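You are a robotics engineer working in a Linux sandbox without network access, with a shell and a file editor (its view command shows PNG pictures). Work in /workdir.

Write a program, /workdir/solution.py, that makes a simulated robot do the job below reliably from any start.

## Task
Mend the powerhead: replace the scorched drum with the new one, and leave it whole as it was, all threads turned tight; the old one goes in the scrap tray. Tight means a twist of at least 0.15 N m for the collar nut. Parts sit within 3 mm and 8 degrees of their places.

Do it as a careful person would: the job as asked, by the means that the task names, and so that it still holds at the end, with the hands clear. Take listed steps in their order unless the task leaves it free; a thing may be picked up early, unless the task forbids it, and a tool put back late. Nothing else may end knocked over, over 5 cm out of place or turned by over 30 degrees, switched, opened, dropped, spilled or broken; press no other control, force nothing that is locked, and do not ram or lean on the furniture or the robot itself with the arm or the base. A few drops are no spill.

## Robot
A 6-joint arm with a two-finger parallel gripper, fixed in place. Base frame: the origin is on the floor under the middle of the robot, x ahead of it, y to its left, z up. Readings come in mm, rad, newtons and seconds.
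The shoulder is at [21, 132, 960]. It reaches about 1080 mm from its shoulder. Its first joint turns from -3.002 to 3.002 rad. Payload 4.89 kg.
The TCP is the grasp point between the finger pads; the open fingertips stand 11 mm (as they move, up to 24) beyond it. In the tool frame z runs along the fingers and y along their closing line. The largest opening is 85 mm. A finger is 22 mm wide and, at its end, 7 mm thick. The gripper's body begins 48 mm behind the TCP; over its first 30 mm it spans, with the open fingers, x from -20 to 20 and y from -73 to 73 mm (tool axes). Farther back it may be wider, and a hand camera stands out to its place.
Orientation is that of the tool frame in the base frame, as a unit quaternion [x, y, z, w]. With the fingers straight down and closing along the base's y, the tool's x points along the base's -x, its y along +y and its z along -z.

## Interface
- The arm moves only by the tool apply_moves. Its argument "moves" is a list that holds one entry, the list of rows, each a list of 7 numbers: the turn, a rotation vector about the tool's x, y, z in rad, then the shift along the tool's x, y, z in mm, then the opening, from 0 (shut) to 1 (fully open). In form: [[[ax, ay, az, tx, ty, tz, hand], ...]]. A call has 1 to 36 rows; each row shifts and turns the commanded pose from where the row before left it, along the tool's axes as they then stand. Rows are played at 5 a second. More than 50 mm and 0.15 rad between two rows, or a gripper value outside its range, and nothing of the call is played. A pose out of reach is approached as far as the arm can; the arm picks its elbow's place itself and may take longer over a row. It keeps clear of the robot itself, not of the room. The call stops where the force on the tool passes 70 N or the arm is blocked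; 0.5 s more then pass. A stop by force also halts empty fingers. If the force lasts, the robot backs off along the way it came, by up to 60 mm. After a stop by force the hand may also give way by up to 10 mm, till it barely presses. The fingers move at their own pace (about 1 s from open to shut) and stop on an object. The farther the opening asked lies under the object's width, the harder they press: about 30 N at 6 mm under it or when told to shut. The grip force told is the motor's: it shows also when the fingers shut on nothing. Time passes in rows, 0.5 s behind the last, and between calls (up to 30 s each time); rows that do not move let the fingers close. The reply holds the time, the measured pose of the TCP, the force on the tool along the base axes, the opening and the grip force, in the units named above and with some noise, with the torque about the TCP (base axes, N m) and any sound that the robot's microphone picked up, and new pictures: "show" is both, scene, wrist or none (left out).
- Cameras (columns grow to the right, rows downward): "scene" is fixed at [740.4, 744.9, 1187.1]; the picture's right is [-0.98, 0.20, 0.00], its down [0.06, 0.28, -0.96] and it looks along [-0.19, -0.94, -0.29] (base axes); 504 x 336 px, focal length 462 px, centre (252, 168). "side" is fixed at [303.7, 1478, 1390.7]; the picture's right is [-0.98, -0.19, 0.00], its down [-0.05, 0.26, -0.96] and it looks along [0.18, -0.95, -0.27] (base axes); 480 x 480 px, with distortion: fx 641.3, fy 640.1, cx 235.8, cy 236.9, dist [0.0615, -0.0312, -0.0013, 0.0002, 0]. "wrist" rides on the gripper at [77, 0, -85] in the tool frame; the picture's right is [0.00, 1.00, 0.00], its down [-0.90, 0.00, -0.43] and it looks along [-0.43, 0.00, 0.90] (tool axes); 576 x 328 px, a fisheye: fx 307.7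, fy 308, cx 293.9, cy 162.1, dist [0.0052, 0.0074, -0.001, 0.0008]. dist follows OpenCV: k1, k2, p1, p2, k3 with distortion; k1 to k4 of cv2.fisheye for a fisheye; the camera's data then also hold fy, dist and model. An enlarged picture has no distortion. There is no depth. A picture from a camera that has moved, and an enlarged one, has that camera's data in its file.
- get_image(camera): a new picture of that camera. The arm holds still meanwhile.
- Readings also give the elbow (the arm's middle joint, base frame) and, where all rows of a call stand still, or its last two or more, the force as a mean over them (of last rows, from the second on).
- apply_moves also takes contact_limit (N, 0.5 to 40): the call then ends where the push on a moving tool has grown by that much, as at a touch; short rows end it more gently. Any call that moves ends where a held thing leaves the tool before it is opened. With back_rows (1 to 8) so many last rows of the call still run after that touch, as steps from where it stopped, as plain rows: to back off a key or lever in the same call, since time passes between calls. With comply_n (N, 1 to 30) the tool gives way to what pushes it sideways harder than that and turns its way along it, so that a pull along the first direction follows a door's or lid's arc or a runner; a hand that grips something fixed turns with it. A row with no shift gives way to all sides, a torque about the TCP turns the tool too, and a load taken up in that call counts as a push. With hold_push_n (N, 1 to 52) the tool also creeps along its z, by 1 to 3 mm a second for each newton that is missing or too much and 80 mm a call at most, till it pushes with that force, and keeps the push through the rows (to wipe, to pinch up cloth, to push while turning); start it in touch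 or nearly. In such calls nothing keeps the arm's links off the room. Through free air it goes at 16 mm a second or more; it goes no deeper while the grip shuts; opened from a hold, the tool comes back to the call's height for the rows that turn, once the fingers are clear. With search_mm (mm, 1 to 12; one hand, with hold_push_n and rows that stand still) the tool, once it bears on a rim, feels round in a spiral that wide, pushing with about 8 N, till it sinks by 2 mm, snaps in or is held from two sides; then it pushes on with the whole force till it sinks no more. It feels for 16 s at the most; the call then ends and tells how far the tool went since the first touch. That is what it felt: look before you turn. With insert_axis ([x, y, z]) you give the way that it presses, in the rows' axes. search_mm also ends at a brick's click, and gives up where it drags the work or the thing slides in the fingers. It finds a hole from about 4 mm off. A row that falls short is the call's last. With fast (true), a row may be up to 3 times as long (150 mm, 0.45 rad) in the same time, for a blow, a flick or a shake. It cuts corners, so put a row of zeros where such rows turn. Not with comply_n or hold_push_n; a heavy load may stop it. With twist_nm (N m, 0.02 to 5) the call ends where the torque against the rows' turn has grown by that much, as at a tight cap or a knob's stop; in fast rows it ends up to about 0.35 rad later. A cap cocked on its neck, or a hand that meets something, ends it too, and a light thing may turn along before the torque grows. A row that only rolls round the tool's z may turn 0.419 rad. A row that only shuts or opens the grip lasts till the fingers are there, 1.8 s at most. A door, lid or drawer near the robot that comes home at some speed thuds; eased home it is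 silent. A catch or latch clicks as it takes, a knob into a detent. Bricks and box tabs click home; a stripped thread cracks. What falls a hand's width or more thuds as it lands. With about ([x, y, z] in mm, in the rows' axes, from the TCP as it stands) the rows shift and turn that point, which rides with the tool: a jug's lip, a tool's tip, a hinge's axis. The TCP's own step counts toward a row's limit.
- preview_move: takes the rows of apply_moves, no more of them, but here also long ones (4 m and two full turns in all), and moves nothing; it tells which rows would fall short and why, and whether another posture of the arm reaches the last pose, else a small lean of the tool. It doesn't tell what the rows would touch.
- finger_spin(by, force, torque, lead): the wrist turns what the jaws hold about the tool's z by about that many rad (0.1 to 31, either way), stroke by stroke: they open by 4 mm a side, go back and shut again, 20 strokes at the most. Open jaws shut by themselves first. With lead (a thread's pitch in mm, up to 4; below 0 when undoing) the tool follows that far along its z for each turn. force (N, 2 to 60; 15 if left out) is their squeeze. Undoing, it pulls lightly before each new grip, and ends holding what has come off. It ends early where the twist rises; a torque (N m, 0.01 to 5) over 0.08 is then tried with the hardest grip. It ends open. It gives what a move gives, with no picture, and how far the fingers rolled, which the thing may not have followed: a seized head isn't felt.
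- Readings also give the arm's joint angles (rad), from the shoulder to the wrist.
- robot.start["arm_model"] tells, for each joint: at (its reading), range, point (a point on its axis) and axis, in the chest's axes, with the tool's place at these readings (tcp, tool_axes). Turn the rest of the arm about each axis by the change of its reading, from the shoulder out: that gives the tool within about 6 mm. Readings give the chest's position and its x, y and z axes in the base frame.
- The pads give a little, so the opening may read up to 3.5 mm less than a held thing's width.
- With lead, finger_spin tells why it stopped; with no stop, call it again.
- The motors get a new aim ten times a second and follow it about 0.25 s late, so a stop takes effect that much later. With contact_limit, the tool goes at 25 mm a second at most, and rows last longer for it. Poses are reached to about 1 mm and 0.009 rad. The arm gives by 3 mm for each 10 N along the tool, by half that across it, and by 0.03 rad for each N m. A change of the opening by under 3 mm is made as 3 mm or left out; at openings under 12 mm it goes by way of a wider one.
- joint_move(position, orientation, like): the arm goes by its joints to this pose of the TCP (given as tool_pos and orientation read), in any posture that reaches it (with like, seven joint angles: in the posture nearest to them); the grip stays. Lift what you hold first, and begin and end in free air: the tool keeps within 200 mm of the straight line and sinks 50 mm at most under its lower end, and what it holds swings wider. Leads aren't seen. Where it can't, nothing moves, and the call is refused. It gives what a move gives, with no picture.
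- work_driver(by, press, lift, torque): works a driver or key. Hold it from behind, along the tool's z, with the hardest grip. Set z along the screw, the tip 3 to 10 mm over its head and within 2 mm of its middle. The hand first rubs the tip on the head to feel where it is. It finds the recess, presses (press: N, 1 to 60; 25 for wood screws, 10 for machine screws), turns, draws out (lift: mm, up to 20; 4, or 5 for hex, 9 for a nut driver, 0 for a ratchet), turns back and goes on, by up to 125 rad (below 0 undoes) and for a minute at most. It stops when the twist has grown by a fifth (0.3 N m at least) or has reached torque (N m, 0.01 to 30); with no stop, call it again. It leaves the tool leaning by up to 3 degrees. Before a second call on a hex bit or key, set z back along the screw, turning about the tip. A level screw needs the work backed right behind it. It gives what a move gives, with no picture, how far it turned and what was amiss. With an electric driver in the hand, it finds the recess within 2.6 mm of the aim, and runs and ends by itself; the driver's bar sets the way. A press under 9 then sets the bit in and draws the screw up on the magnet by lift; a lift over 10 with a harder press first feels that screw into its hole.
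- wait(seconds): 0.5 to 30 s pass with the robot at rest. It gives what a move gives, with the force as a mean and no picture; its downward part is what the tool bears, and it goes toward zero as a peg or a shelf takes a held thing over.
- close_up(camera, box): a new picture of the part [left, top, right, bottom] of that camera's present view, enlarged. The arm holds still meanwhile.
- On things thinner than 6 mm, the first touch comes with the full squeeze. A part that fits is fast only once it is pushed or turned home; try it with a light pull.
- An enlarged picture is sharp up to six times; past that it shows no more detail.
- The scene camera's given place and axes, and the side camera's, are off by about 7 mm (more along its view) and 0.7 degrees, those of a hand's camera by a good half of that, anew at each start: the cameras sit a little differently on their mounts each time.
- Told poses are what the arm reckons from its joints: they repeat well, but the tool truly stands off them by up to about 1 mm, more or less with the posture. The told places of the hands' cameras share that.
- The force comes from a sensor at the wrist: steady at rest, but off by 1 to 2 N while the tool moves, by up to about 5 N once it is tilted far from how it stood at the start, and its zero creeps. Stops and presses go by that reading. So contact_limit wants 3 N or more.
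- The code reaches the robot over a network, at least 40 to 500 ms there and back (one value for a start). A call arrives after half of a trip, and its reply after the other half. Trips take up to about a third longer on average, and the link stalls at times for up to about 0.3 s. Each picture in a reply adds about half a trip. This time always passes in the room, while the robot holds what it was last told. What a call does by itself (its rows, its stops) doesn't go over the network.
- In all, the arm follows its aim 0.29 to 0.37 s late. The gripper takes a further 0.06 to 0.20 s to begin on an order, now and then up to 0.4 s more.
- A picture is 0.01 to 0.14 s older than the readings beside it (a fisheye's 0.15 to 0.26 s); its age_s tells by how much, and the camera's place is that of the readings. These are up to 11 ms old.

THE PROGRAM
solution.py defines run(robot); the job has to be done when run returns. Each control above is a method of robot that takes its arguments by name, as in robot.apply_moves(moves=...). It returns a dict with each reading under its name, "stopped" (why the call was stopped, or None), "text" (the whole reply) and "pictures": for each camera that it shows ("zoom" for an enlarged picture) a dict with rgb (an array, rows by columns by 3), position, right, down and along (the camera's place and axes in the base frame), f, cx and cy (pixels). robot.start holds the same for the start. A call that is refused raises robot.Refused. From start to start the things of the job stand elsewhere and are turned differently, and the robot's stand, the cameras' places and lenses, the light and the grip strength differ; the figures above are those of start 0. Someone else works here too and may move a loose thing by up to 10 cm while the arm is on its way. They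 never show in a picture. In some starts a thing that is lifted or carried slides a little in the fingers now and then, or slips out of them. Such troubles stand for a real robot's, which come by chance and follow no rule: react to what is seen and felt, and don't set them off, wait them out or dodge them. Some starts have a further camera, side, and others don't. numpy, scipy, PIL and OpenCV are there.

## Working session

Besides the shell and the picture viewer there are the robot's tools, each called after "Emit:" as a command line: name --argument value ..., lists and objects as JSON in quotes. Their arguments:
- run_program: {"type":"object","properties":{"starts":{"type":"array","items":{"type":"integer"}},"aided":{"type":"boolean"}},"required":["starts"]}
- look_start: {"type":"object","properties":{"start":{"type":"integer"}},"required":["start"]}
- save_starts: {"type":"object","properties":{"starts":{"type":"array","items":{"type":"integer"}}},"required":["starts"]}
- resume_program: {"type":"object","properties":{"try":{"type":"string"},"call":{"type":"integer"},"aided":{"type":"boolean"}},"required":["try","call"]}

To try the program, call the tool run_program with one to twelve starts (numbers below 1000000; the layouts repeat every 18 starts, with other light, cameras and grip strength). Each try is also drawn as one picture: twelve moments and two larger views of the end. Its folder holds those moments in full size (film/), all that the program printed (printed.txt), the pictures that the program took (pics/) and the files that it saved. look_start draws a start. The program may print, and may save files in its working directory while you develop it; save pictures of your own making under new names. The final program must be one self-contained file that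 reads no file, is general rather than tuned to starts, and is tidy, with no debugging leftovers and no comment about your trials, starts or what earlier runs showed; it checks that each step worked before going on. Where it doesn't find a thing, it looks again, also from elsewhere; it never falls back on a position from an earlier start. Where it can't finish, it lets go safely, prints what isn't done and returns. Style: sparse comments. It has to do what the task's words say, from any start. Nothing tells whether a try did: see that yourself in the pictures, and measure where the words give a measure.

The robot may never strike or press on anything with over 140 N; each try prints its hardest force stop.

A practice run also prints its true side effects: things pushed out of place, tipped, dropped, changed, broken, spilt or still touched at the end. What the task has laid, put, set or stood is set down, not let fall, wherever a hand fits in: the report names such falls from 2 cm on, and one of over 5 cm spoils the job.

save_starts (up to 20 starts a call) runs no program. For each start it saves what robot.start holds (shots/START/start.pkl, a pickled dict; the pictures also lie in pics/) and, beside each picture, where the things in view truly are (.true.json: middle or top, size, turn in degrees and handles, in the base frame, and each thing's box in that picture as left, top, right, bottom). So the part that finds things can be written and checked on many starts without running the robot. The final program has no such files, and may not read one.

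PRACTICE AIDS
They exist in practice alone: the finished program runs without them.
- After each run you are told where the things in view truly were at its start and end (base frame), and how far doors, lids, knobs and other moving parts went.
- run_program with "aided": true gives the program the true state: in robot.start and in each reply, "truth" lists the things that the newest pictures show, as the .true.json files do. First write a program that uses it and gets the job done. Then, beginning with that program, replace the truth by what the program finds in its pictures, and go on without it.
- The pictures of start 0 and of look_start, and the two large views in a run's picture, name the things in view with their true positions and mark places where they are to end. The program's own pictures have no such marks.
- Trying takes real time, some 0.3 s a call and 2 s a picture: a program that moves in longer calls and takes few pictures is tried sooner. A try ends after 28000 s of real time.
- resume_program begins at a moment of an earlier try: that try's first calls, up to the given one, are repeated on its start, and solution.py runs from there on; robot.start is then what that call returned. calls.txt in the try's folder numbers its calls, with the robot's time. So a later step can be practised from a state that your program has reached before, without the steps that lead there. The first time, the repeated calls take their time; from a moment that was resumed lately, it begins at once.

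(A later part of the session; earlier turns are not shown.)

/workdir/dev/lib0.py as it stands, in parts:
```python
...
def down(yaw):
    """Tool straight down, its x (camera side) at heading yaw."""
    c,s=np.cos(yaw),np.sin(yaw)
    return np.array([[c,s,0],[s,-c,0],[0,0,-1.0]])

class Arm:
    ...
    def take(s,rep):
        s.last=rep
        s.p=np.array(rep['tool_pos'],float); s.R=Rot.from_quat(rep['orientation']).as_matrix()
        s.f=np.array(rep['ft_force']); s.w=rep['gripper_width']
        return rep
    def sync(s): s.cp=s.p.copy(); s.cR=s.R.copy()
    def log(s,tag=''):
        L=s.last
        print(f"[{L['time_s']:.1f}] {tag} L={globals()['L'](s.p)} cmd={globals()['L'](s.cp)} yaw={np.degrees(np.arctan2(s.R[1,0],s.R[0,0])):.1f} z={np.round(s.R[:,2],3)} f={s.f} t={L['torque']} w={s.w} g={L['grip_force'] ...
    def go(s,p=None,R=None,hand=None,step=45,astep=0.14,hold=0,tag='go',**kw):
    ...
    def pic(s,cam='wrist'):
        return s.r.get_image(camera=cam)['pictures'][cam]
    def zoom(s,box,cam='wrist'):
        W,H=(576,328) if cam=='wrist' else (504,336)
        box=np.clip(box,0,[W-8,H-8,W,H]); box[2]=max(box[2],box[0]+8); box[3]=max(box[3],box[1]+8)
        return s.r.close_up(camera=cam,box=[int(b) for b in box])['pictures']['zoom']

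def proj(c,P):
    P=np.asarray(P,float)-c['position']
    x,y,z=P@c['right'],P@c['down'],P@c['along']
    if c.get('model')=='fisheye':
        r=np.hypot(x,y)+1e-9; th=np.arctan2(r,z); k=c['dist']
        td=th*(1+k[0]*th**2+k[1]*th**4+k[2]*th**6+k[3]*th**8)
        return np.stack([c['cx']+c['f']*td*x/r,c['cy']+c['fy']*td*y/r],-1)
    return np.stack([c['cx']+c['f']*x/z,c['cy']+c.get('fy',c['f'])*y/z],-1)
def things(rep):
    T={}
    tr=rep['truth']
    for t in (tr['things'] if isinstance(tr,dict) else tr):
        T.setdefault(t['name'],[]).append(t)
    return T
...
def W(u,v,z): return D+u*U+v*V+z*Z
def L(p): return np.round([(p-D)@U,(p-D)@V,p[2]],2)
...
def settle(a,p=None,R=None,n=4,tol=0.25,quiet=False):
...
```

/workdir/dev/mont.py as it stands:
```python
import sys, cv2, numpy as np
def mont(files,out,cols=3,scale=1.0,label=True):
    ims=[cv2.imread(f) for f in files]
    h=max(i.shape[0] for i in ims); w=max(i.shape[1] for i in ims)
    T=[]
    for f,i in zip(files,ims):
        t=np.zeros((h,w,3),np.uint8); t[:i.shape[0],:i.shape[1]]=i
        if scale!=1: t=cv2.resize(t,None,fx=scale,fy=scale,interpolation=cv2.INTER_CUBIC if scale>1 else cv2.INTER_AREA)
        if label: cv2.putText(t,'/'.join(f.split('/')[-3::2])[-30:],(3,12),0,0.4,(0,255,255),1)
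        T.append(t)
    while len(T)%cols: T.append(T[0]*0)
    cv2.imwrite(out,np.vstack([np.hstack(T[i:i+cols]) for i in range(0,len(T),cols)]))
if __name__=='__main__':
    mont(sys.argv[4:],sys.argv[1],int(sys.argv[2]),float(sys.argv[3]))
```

View /workdir/dev/a.png

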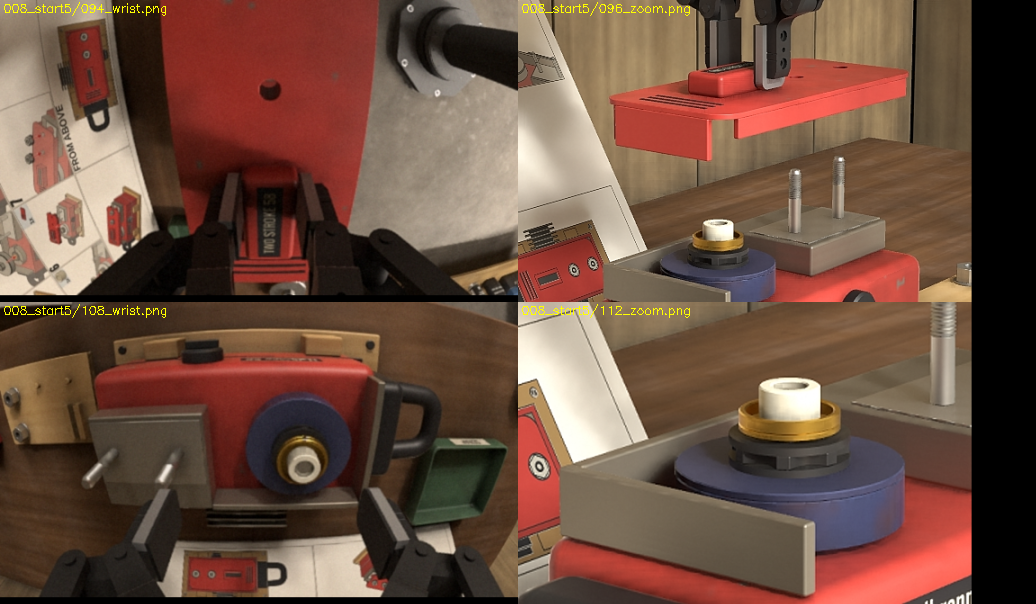

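View /workdir/dev/b.png

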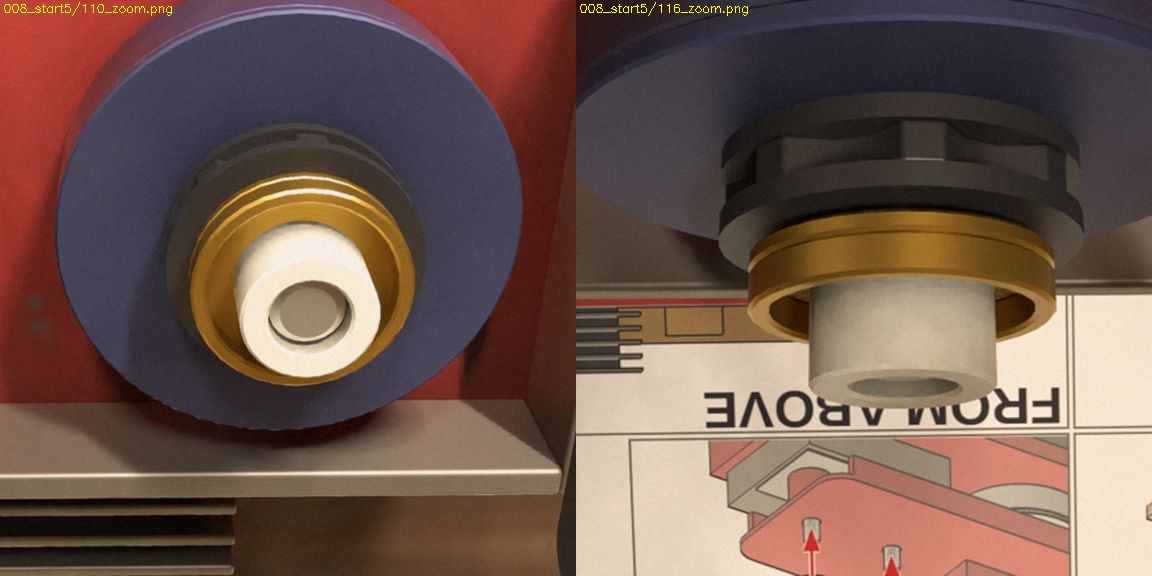

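```bash
cd /workdir; cat runs/008_start5/pics/110_zoom.json; echo; cat >> dev/lib0.py <<'E'
def cam_at(a):
    R=a.R
    return dict(position=a.p+R@[77,0,-85],right=R@[0,1,0],down=R@[-0.9028,0,-0.4301],along=R@[-0.4301,0,0.9028],f=307.7,fy=308,cx=293.9,cy=162.1,dist=[0.0052,0.0074,-0.001,0.0008],model='fisheye')
def peek(a,P,half=45):
    q=proj(cam_at(a),P); return a.zoom([q[0]-half,q[1]-half,q[0]+half,q[1]+half])
def tip(w): return np.interp(w,[0,20,40,70,85],[23.8,24.1,22.4,16,11])
def truth(a,*names):
    r=a.r.apply_moves(moves=[[[0,0,0,0,0,0,float(a.hand)]]],show='scene')
    for t in r['truth']:
        if 'centre' in t and (not names or t['name'] in names): print('  T',t['name'],L(np.array(t['centre'])),t['yaw'],t['tilt'],t['size'],t['foot_top_z'])
E
cat > dev/e6.py <<'E'
def run(robot):
    a=Arm(robot); a.hand=0
    R0=down(yawV)
    a.go(R=down(np.radians(200)));a.go(R=R0)
    a.go(W(330,15,930)); a.go(W(330,15,765))
    a.go(W(330,15,745),step=3,contact_limit=4)
    a.go(hand=32/85,hold=2)
    a.go(W(330,15,930)); Rc=down(np.radians(225))
    a.go(W(28,0,930),Rc,hand=40/85); a.go(W(28,0,878),step=15); settle(a,n=1,quiet=True)
    a.go(hand=0,hold=2)
    a.go(W(28,0,900),step=5)
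    a.go(W(28,0,950))
    a.go(W(480,0,950)); a.go(W(480,0,780))
    a.go(W(480,0,740),step=3,contact_limit=4)
    a.go(hand=40/85,hold=2)
    a.go(W(480,0,930))
    for name,dia,top,zg,foot,park in (('collar',18,848,842,837,(285,15)),('washer',30,841,836,835,(480,-0)),('sprocket',36,833,825.5,824,None),('drum',22,834,825,807,None)):
        park={'collar':(285,15),'washer':(395,40),'sprocket':(395,-30),'drum':(-225,89)}[name]
        a.go(W(0,0,930),R0,hand=(dia+16)/85)
        a.go(W(0,0,top+50),hold=1); peek(a,W(0,0,top),55)
        z=zg+tip(dia)
        a.go(W(0,0,z),step=15); settle(a,n=2,quiet=True)
        a.go(hold=2,tag='pre')
        a.go(hand=0,hold=2,tag='grip'); peek(a,W(0,0,top),60)
        if name=='collar':
            for k in range(6): a.go(a.cp+[0,0,2.5],hold=2,tag='pull')
        a.go(W(0,0,z+30),step=4,hold=2,tag='lift')
        a.go(W(0,0,930),hold=1); peek(a,a.p+[0,0,top-z],60)
        a.go(W(*park,930)); 
        floor={'collar':730,'drum':724}.get(name,720)
        a.go(W(*park,floor+z-foot+10),hold=1); peek(a,a.p+[0,0,top-z],60)
        a.go(W(*park,floor+z-foot-5),step=2,contact_limit=4,tag='place')
        a.go(hand=(dia+16)/85,hold=1)
        a.go(W(*park,floor+top-foot+50),hold=1); peek(a,W(*park,floor+top-foot),55)
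        a.go(W(*park,930))
    a.go(W(0,0,930),hand=0.6); a.go(W(0,0,895),hold=1); peek(a,W(0,0,835),75)
    c=a.pic('scene'); q=proj(c,W(0,0,825)); a.zoom([q[0]-30,q[1]-20,q[0]+30,q[1]+20],'scene')
    R=down(yawV)@Rot.from_rotvec([0,-0.7,0]).as_matrix()
    a.go(W(0,-60,900),R); a.go(W(0,-45,865),R,hold=1);  peek(a,W(0,0,830),60)
    truth(a)
E
cat dev/lib0.py dev/e6.py > solution.py; (top -b -d 20 -n 6 | grep -A4 PID > dev/top.txt &) 
```

```text
{"position": [515.6, -416.1, 975.1], "right": [0.7083, 0.7059, 0.0039], "down": [0.6348, -0.6393, 0.434], "along": [0.3089, -0.305, -0.9009], "f": 1193.8, "cx": 135.5, "cy": 224.3, "age_s": 0.187}
```

Emit:
resume_program --try "007_start5" --call 58 --aided true

```text
start 5: the program ran to its end; ended at 677 s after 113 calls; force stops 0; side effects: none; picture: runs/009_start5/film.png
truly, at the start (base frame, mm): new drum middle [793.0, -188.0, 734.0], turned 53.0 degrees; rim sprocket middle [583.0, -456.0, 829.0], turned -135.0 degrees; clutch cover middle [551.0, -489.0, 846.0], turned -135.0 degrees; collar nut middle [529.0, -511.0, 859.0], turned -135.0 degrees; collar nut middle [495.0, -544.0, 859.0], turned -135.0 degrees; scorched drum middle [583.0, -456.0, 821.0], turned -135.0 degrees; scrap tray top [806.0, -361.0, 724.0], turned -135.0 degrees; clutch parts board middle [375.0, -643.0, 729.0], turned -135.0 degrees
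truly, at the end (base frame, mm): new drum middle [793.0, -188.0, 734.0], turned 53.0 degrees; rim sprocket middle [301.0, -698.0, 731.0], turned 36.0 degrees; cup washer middle [352.0, -778.0, 723.0], turned -79.0 degrees; clutch cover middle [231.0, -810.0, 740.0], turned -135.0 degrees; retaining collar middle [391.0, -667.0, 735.0], turned -135.0 degrees; collar nut middle [362.0, -702.0, 736.0], turned -135.0 degrees; collar nut middle [329.0, -668.0, 736.0], turned -135.0 degrees; scorched drum middle [805.0, -360.0, 738.0], turned -135.0 degrees; scrap tray top [806.0, -361.0, 724.0], turned -135.0 degrees; scrap tray middle [806.0, -361.0, 734.0], turned -135.0 degrees; clutch parts board middle [375.0, -643.0, 729.0], turned -135.0 degrees; clutch leaflet middle [807.0, -620.0, 853.0], turned -133.0 degrees
md=[-225.   89.  930.] yaw=134.7 z=[ 0.  0. -1.] f=[ 0.1  0.2 -1.6] t=[-0.05, 0.0, 0.02] w=20.8 g=29.3 stop= {}
[657.8] go L=[-224.22   89.17  775.8 ] cmd=[-225.     89.    775.93] yaw=134.7 z=[-0.003 -0.003 -1.   ] f=[ 0.7  0.3 -1.3] t=[-0.05, 0.11, 0.03] w=20.8 g=29.3 stop= {}
[660.7] place L=[-224.36   89.17  766.1 ] cmd=[-225.     89.    760.93] yaw=134.7 z=[-0.004 -0.    -1.   ] f=[ 0.4  0.3 -1. ] t=[-0.05, 0.05, 0.04] w=20.8 g=29.6 stop=stopped in row 8: the force on the tool changed by as much as was aske {}
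[662.5] go L=[-224.51   89.17  766.3 ] cmd=[-224.36   89.17  766.1 ] yaw=134.7 z=[-0.004 -0.    -1.   ] f=[0.4 0.2 0.5] t=[-0.05, 0.05, 0.04] w=37.6 g=0.2 stop= {'mean force': [0.25, 0.23, 0.25]}
[663.9] go L=[-224.51   89.17  801.1 ] cmd=[-225.   89.  801.] yaw=134.7 z=[-0.003 -0.003 -1.   ] f=[ 0.9  0.1 -0.4] t=[-0.02, 0.12, 0.01] w=37.6 g=0.1 stop= {}
[666.0] go L=[-225.     89.38  930.6 ] cmd=[-225.   89.  930.] yaw=134.7 z=[-0.003 -0.003 -1.   ] f=[0.9 0.5 0.2] t=[-0.07, 0.12, 0.01] w=37.6 g=0.1 stop= {}
[668.3] go L=[  0.42   0.71 929.4 ] cmd=[  0.   0. 930.] yaw=134.7 z=[ 0.001 -0.003 -1.   ] f=[ 0.6  0.4 -0.3] t=[-0.06, 0.08, 0.02] w=51.6 g=0.1 stop= {}
[669.7] go L=[  0.35   0.78 894.3 ] cmd=[  0.   0. 895.] yaw=134.7 z=[-0.004 -0.    -1.   ] f=[0.3 0.1 0.8] t=[-0.02, 0.02, 0.05] w=51.6 g=0.0 stop= {}
[673.4] go L=[ -0.07 -59.61 899.1 ] cmd=[  0. -60. 900.] yaw=135.2 z=[ 0.454 -0.46  -0.763] f=[0.  1.4 0.5] t=[-0.12, 0.01, -0.08] w=51.6 g=0.0 stop= {}
[674.9] go L=[  0.57 -44.41 864.  ] cmd=[  0. -45. 865.] yaw=134.9 z=[ 0.457 -0.456 -0.763] f=[-0.4  2.2  0.7] t=[-0.21, -0.01, -0.09] w=51.6 g=0.0 stop= {}
  T new drum [-337.86  -41.44  734.  ] 53.0 0 [68.0, 68.0, 28.0] [720.0, 747.0]
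  T rim sprocket [370.67 -28.71 731.  ] 36.0 159 [36.0, 36.0, 9.0] [719.0, 742.0]
  T clutch cover [499.36   0.99 740.  ] -135.0 0 [194.0, 92.0, 40.0] [720.0, 760.0]
  T retaining collar [285.11  13.01 735.  ] -135.0 0 [18.0, 18.0, 11.0] [730.0, 741.0]
  T collar nut [330.36  17.25 736.  ] -135.0 0 [24.0, 24.0, 13.0] [730.0, 743.0]
  T collar nut [329.65 -30.12 736.  ] -135.0 0 [24.0, 24.0, 13.0] [730.0, 743.0]
  T scorched drum [-224.72   88.67  738.  ] -135.0 0 [68.0, 68.0, 28.0] [724.0, 751.0]
  T scrap tray [-224.72   90.09  734.  ] -135.0 0 [130.0, 110.0, 28.0] [720.0, 748.0]
  T clutch parts board [279.45 -15.27 729.  ] -135.0 0 [160.0, 100.0, 18.0] [720.0, 738.0]
  T clutch leaflet [-42.28 273.93 853.  ] -133.0 0 [420.0, 193.0, 265.0] [720.0, 985.0]
```

```bash
cd /workdir; grep -v " go L" runs/009_start5/printed.txt | sed 's/z=\[[^]]*\]//; s/cmd=\[[^]]*\]//' | cut -c1-190; ls runs/009_start5/pics/*.png | xargs -n1 basename| tr '\n' ' '; tail -5 dev/top.txt
```

```text
[542.9] pre L=[ -0.14   0.14 866.1 ]  yaw=134.7  f=[ 0.7  0.5 -0.1] t=[-0.08, 0.1, 0.02] w=34.4 g=0.1 stop= {'mean force': [0.59, 0.47, -0.1]}
[545.1] grip L=[ -0.07   0.07 865.1 ]  yaw=134.7  f=[ 0.3  1.  -0.2] t=[-0.1, 0.01, 0.03] w=18.0 g=30.4 stop= {'mean force': [0.41, 0.84, -0.15]}
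[547.3] pull L=[ -0.07   0.07 865.1 ]  yaw=134.7  f=[ 0.2  0.3 -8.8] t=[-0.12, 0.03, 0.04] w=18.0 g=30.0 stop= {'mean force': [0.61, 0.12, -7.8]}
[548.9] pull L=[ -0.07   0.07 870.4 ]  yaw=134.7  f=[ 0.5  0.6 -0.5] t=[-0.09, 0.08, -0.01] w=18.0 g=29.5 stop= {'mean force': [0.37, 0.66, -0.29], 'heard': 'pop'}
[550.5] pull L=[  0.    0.  873.4]  yaw=134.7  f=[ 0.6  0.8 -0.5] t=[-0.12, 0.09, 0.01] w=18.0 g=29.6 stop= {'mean force': [0.4, 0.86, -0.54]}
[552.1] pull L=[ -0.07  -0.21 875.4 ]  yaw=134.7  f=[ 0.5  0.4 -0.1] t=[-0.06, 0.07, 0.0] w=18.0 g=30.3 stop= {'mean force': [0.51, 0.46, -0.19]}
[553.7] pull L=[  0.07  -0.07 878.5 ]  yaw=134.7  f=[ 0.1  0.3 -0.5] t=[-0.05, 0.01, 0.0] w=18.0 g=30.2 stop= {'mean force': [0.1, 0.39, -0.49]}
[555.3] pull L=[  0.07  -0.07 880.4 ]  yaw=134.6  f=[ 0.2  0.6 -0.4] t=[-0.09, 0.03, 0.0] w=18.0 g=30.3 stop= {'mean force': [0.27, 0.57, -0.39]}
[557.5] lift L=[ -0.14  -0.14 895.7 ]  yaw=134.6  f=[ 0.4  0.1 -0.6] t=[-0.04, 0.07, 0.0] w=18.0 g=30.0 stop= {'mean force': [0.41, 0.28, -0.47]}
[566.9] place L=[284.54  13.01 758.7 ]  yaw=134.6  f=[0.2 0.3 0.7] t=[-0.06, 0.0, 0.03] w=18.0 g=30.4 stop=stopped in row 8: the force on the tool changed by as much as was aske {}
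[582.5] pre L=[  0.07  -0.49 859.6 ]  yaw=135.1  f=[0.4 0.3 0.2] t=[-0.05, 0.07, 0.03] w=46.0 g=0.1 stop= {'mean force': [0.42, 0.16, 0.36]}
[584.8] grip L=[  0.07  -0.49 859.8 ]  yaw=135.1  f=[-0.3  0.   3.1] t=[-0.04, 0.0, 0.02] w=30.0 g=30.5 stop= {'mean force': [-0.04, 0.11, 2.01]}
[588.3] lift L=[  0.14   0.28 889.6 ]  yaw=135.1  f=[ 0.   0.4 -0.7] t=[-0.05, -0.01, 0.01] w=30.0 g=30.1 stop= {'mean force': [0.01, 0.26, -0.61]}
[597.0] place L=[396.19  41.08 769.9 ]  yaw=135.0  f=[ 0.6 -1.8  4.1] t=[-0.08, 0.16, 0.05] w=29.5 g=29.8 stop=stopped in row 3: the force on the tool changed by as much as was aske {}
[614.2] pre L=[ -0.42   0.28 848.  ]  yaw=135.0  f=[0.6 0.4 0.6] t=[-0.08, 0.08, 0.03] w=51.6 g=0.1 stop= {'mean force': [0.6, 0.42, 0.55]}
[616.4] grip L=[ -0.42   0.28 848.1 ]  yaw=135.0  f=[0.4 0.7 0.9] t=[-0.11, 0.05, 0.04] w=36.0 g=29.9 stop= {'mean force': [0.66, 0.44, 0.74]}
[620.0] lift L=[ -0.49   0.35 878.4 ]  yaw=135.0  f=[ 0.3  0.6 -0.7] t=[-0.1, 0.03, 0.01] w=36.0 g=29.7 stop= {'mean force': [0.44, 0.43, -0.72]}
[628.8] place L=[395.7 -28.  769.2]  yaw=134.8  f=[0.3 1.3 4.8] t=[-0.15, 0.08, 0.03] w=35.5 g=29.9 stop=stopped in row 3: the force on the tool changed by as much as was aske {}
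[645.8] pre L=[  0.21   0.35 848.7 ]  yaw=134.7  f=[0.1 0.4 0.1] t=[-0.06, 0.02, 0.02] w=38.4 g=0.0 stop= {'mean force': [0.14, 0.49, 0.19]}
[648.0] grip L=[  0.21   0.35 848.7 ]  yaw=134.7  f=[0.2 0.4 0.3] t=[-0.09, 0.04, 0.02] w=20.8 g=29.6 stop= {'mean force': [0.15, 0.4, 0.27]}
[651.5] lift L=[ -0.     0.42 880.  ]  yaw=134.7  f=[ 0.4  0.2 -1.6] t=[-0.03, 0.05, 0.01] w=20.8 g=29.8 stop= {'mean force': [0.56, 0.27, -1.58]}
[660.7] place L=[-224.36   89.17  766.1 ]  yaw=134.7  f=[ 0.4  0.3 -1. ] t=[-0.05, 0.05, 0.04] w=20.8 g=29.6 stop=stopped in row 8: the force on the tool changed by as much as was aske {}
  T new drum [-337.86  -41.44  734.  ] 53.0 0 [68.0, 68.0, 28.0] [720.0, 747.0]
  T rim sprocket [370.67 -28.71 731.  ] 36.0 159 [36.0, 36.0, 9.0] [719.0, 742.0]
  T clutch cover [499.36   0.99 740.  ] -135.0 0 [194.0, 92.0, 40.0] [720.0, 760.0]
  T retaining collar [285.11  13.01 735.  ] -135.0 0 [18.0, 18.0, 11.0] [730.0, 741.0]
  T collar nut [330.36  17.25 736.  ] -135.0 0 [24.0, 24.0, 13.0] [730.0, 743.0]
  T collar nut [329.65 -30.12 736.  ] -135.0 0 [24.0, 24.0, 13.0] [730.0, 743.0]
  T scorched drum [-224.72   88.67  738.  ] -135.0 0 [68.0, 68.0, 28.0] [724.0, 751.0]
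  T scrap tray [-224.72   90.09  734.  ] -135.0 0 [130.0, 110.0, 28.0] [720.0, 748.0]
  T clutch parts board [279.45 -15.27 729.  ] -135.0 0 [160.0, 100.0, 18.0] [720.0, 738.0]
  T clutch leaflet [-42.28 273.93 853.  ] -133.0 0 [420.0, 193.0, 265.0] [720.0, 985.0]
099_zoom.png 106_zoom.png 115_zoom.png 118_zoom.png 122_zoom.png 127_zoom.png 133_zoom.png 136_zoom.png 139_zoom.png 143_zoom.png 148_zoom.png 154_zoom.png 157_zoom.png 160_zoom.png 164_zoom.png 169_zoom.png 175_zoom.png 178_zoom.png 181_zoom.png 185_zoom.png 189_zoom.png 190_scene.png 191_zoom.png 194_zoom.png 195_scene.png   PID USER      PR  NI    VIRT    RES    SHR S  %CPU  %MEM     TIME+ COMMAND
 1524 agent     20   0  397104  83204  44956 S   0.3   2.0   0:00.41 python3.13
    1 root      10 -10   66340  14072  10072 S   0.3   0.3   0:06.24 process_a+
 1521 agent     20   0   18568  14816   8780 S   0.3   0.4   0:00.15 python3.13
  441 root      20   0   26292  20660   5644 S   0.2   0.5   0:06.57 python3.13
```

```bash
cd /workdir; P=runs/009_start5/pics; python3 dev/mont.py dev/a.png 4 0.62 $(for i in 099 106 115 122 127 133 136 148 154 157 169 175 178 185 189 194; do echo $P/${i}_zoom.png; done)
```

```text
(no output)
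```

View /workdir/dev/a.png

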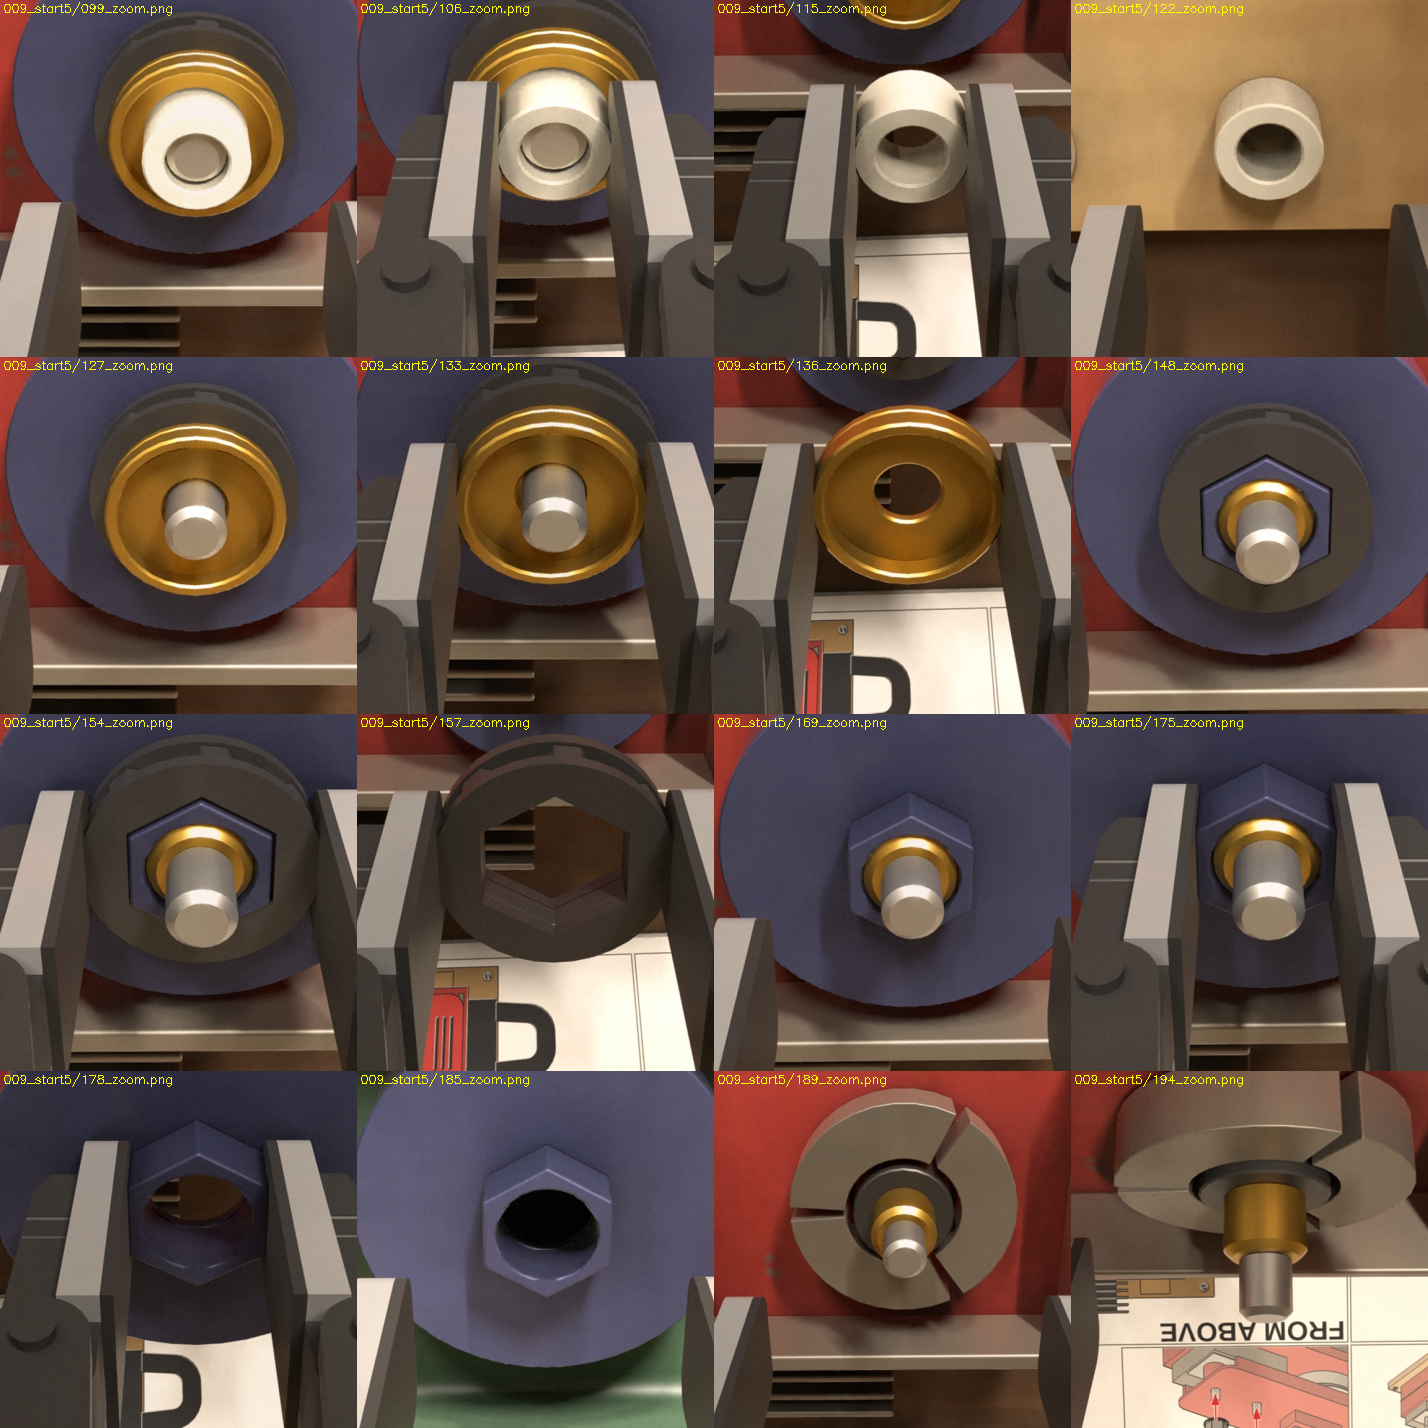

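View /workdir/runs/009_start5/pics/191_zoom.png

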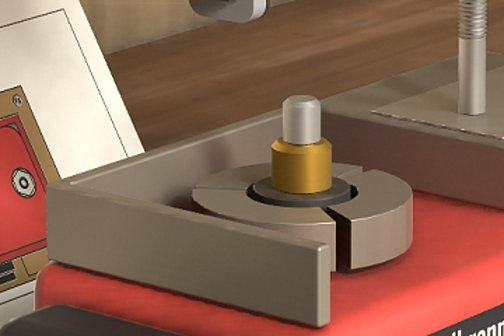

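```bash
cd /workdir; cat > dev/e7.py <<'E'
def run(robot):
    global D
    a=Arm(robot); T=things(robot.start)
    nuts=sorted((np.array(t['centre']) for t in T['collar nut']),key=lambda p:p@U)
    D=(nuts[0]+nuts[-1])/2-101*U; D[2]=0
    print('D',D)
    R0=down(yawV)
    a.go(W(40,-40,1060),R0,hold=1); a.pic()
    a.go(W(0,0,1000),hold=1); a.pic(); peek(a,W(0,0,860),65)
    for yaw in (45,225,135):
        a.go(W(0,0,916),down(np.radians(yaw)),hold=1); peek(a,W(0,0,860),100)
    a.go(W(100,0,916),hold=1); peek(a,W(100,0,860),100)
    a.go(W(16,0,897),hand=0.2); a.go(W(16,0,885),step=1.5,contact_limit=4,tag='touch')
    a.go(W(16,0,916));a.go(W(125,0,916),hand=30/85)
    a.go(W(125,0,879.5),step=15); settle(a,n=2,quiet=True); a.go(hand=0,hold=1,tag='grip')
    for k in range(4):
        a.take(robot.apply_moves(moves=[[[0,0,-0.03,0,0,0,0]]])); a.log('turn')
    a.take(robot.apply_moves(moves=[[[0,0,-0.419,0,0,-0.08,0]]*2+[[0,0,-0.089,0,0,0,0]]])); a.log('turn')
    a.take(robot.apply_moves(moves=[[[0,0,0,0,0,0,28/85]]+[[0,0,0.4189,0,0,0,28/85]]*10+[[0,0,0,0,0,0,0]]+[[0,0,-0.4189,0,0,-0.083,0]]*10+[[0,0,0,0,0,0,0]]])); a.log('stroke')
    truth(a,'collar nut')
    a.sync(); a.go(hand=30/85); a.go(a.cp+[0,0,60]); a.go(R=R0)
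    a.go(W(-230,-20,960),hold=1,hand=1); r=robot.apply_moves(moves=[[[0,0,0,0,0,0,1]]],show='both')
    t=things(r)['new drum'][0]; P=np.array(t['centre']); P[2]=747
    yaw=np.radians(135+(t['yaw']-45+30)%60-30)
    a.go(P+[0,0,60],down(yaw),hand=0.6,hold=1); peek(a,P,85); truth(a,'new drum','scrap tray')
    a.go(P+[0,0,15.5],step=15,contact_limit=5); a.go(hand=0,hold=1,tag='grip'); peek(a,P,60)
    a.go(W(-230,0,900),R0,hold=1); peek(a,a.p-[0,0,15.5],60); truth(a,'new drum')
    a.go(W(-225,89,860),hold=1); a.pic()
    if a.w>5:
        a.go(P+[0,0,40],down(yaw)); a.go(P+[0,0,10],step=3,contact_limit=4,tag='place')
    a.go(hand=0.5); a.go(a.cp+[0,0,60])
E
cat dev/lib0.py dev/e7.py > solution.py
```

```text
(no output)
```

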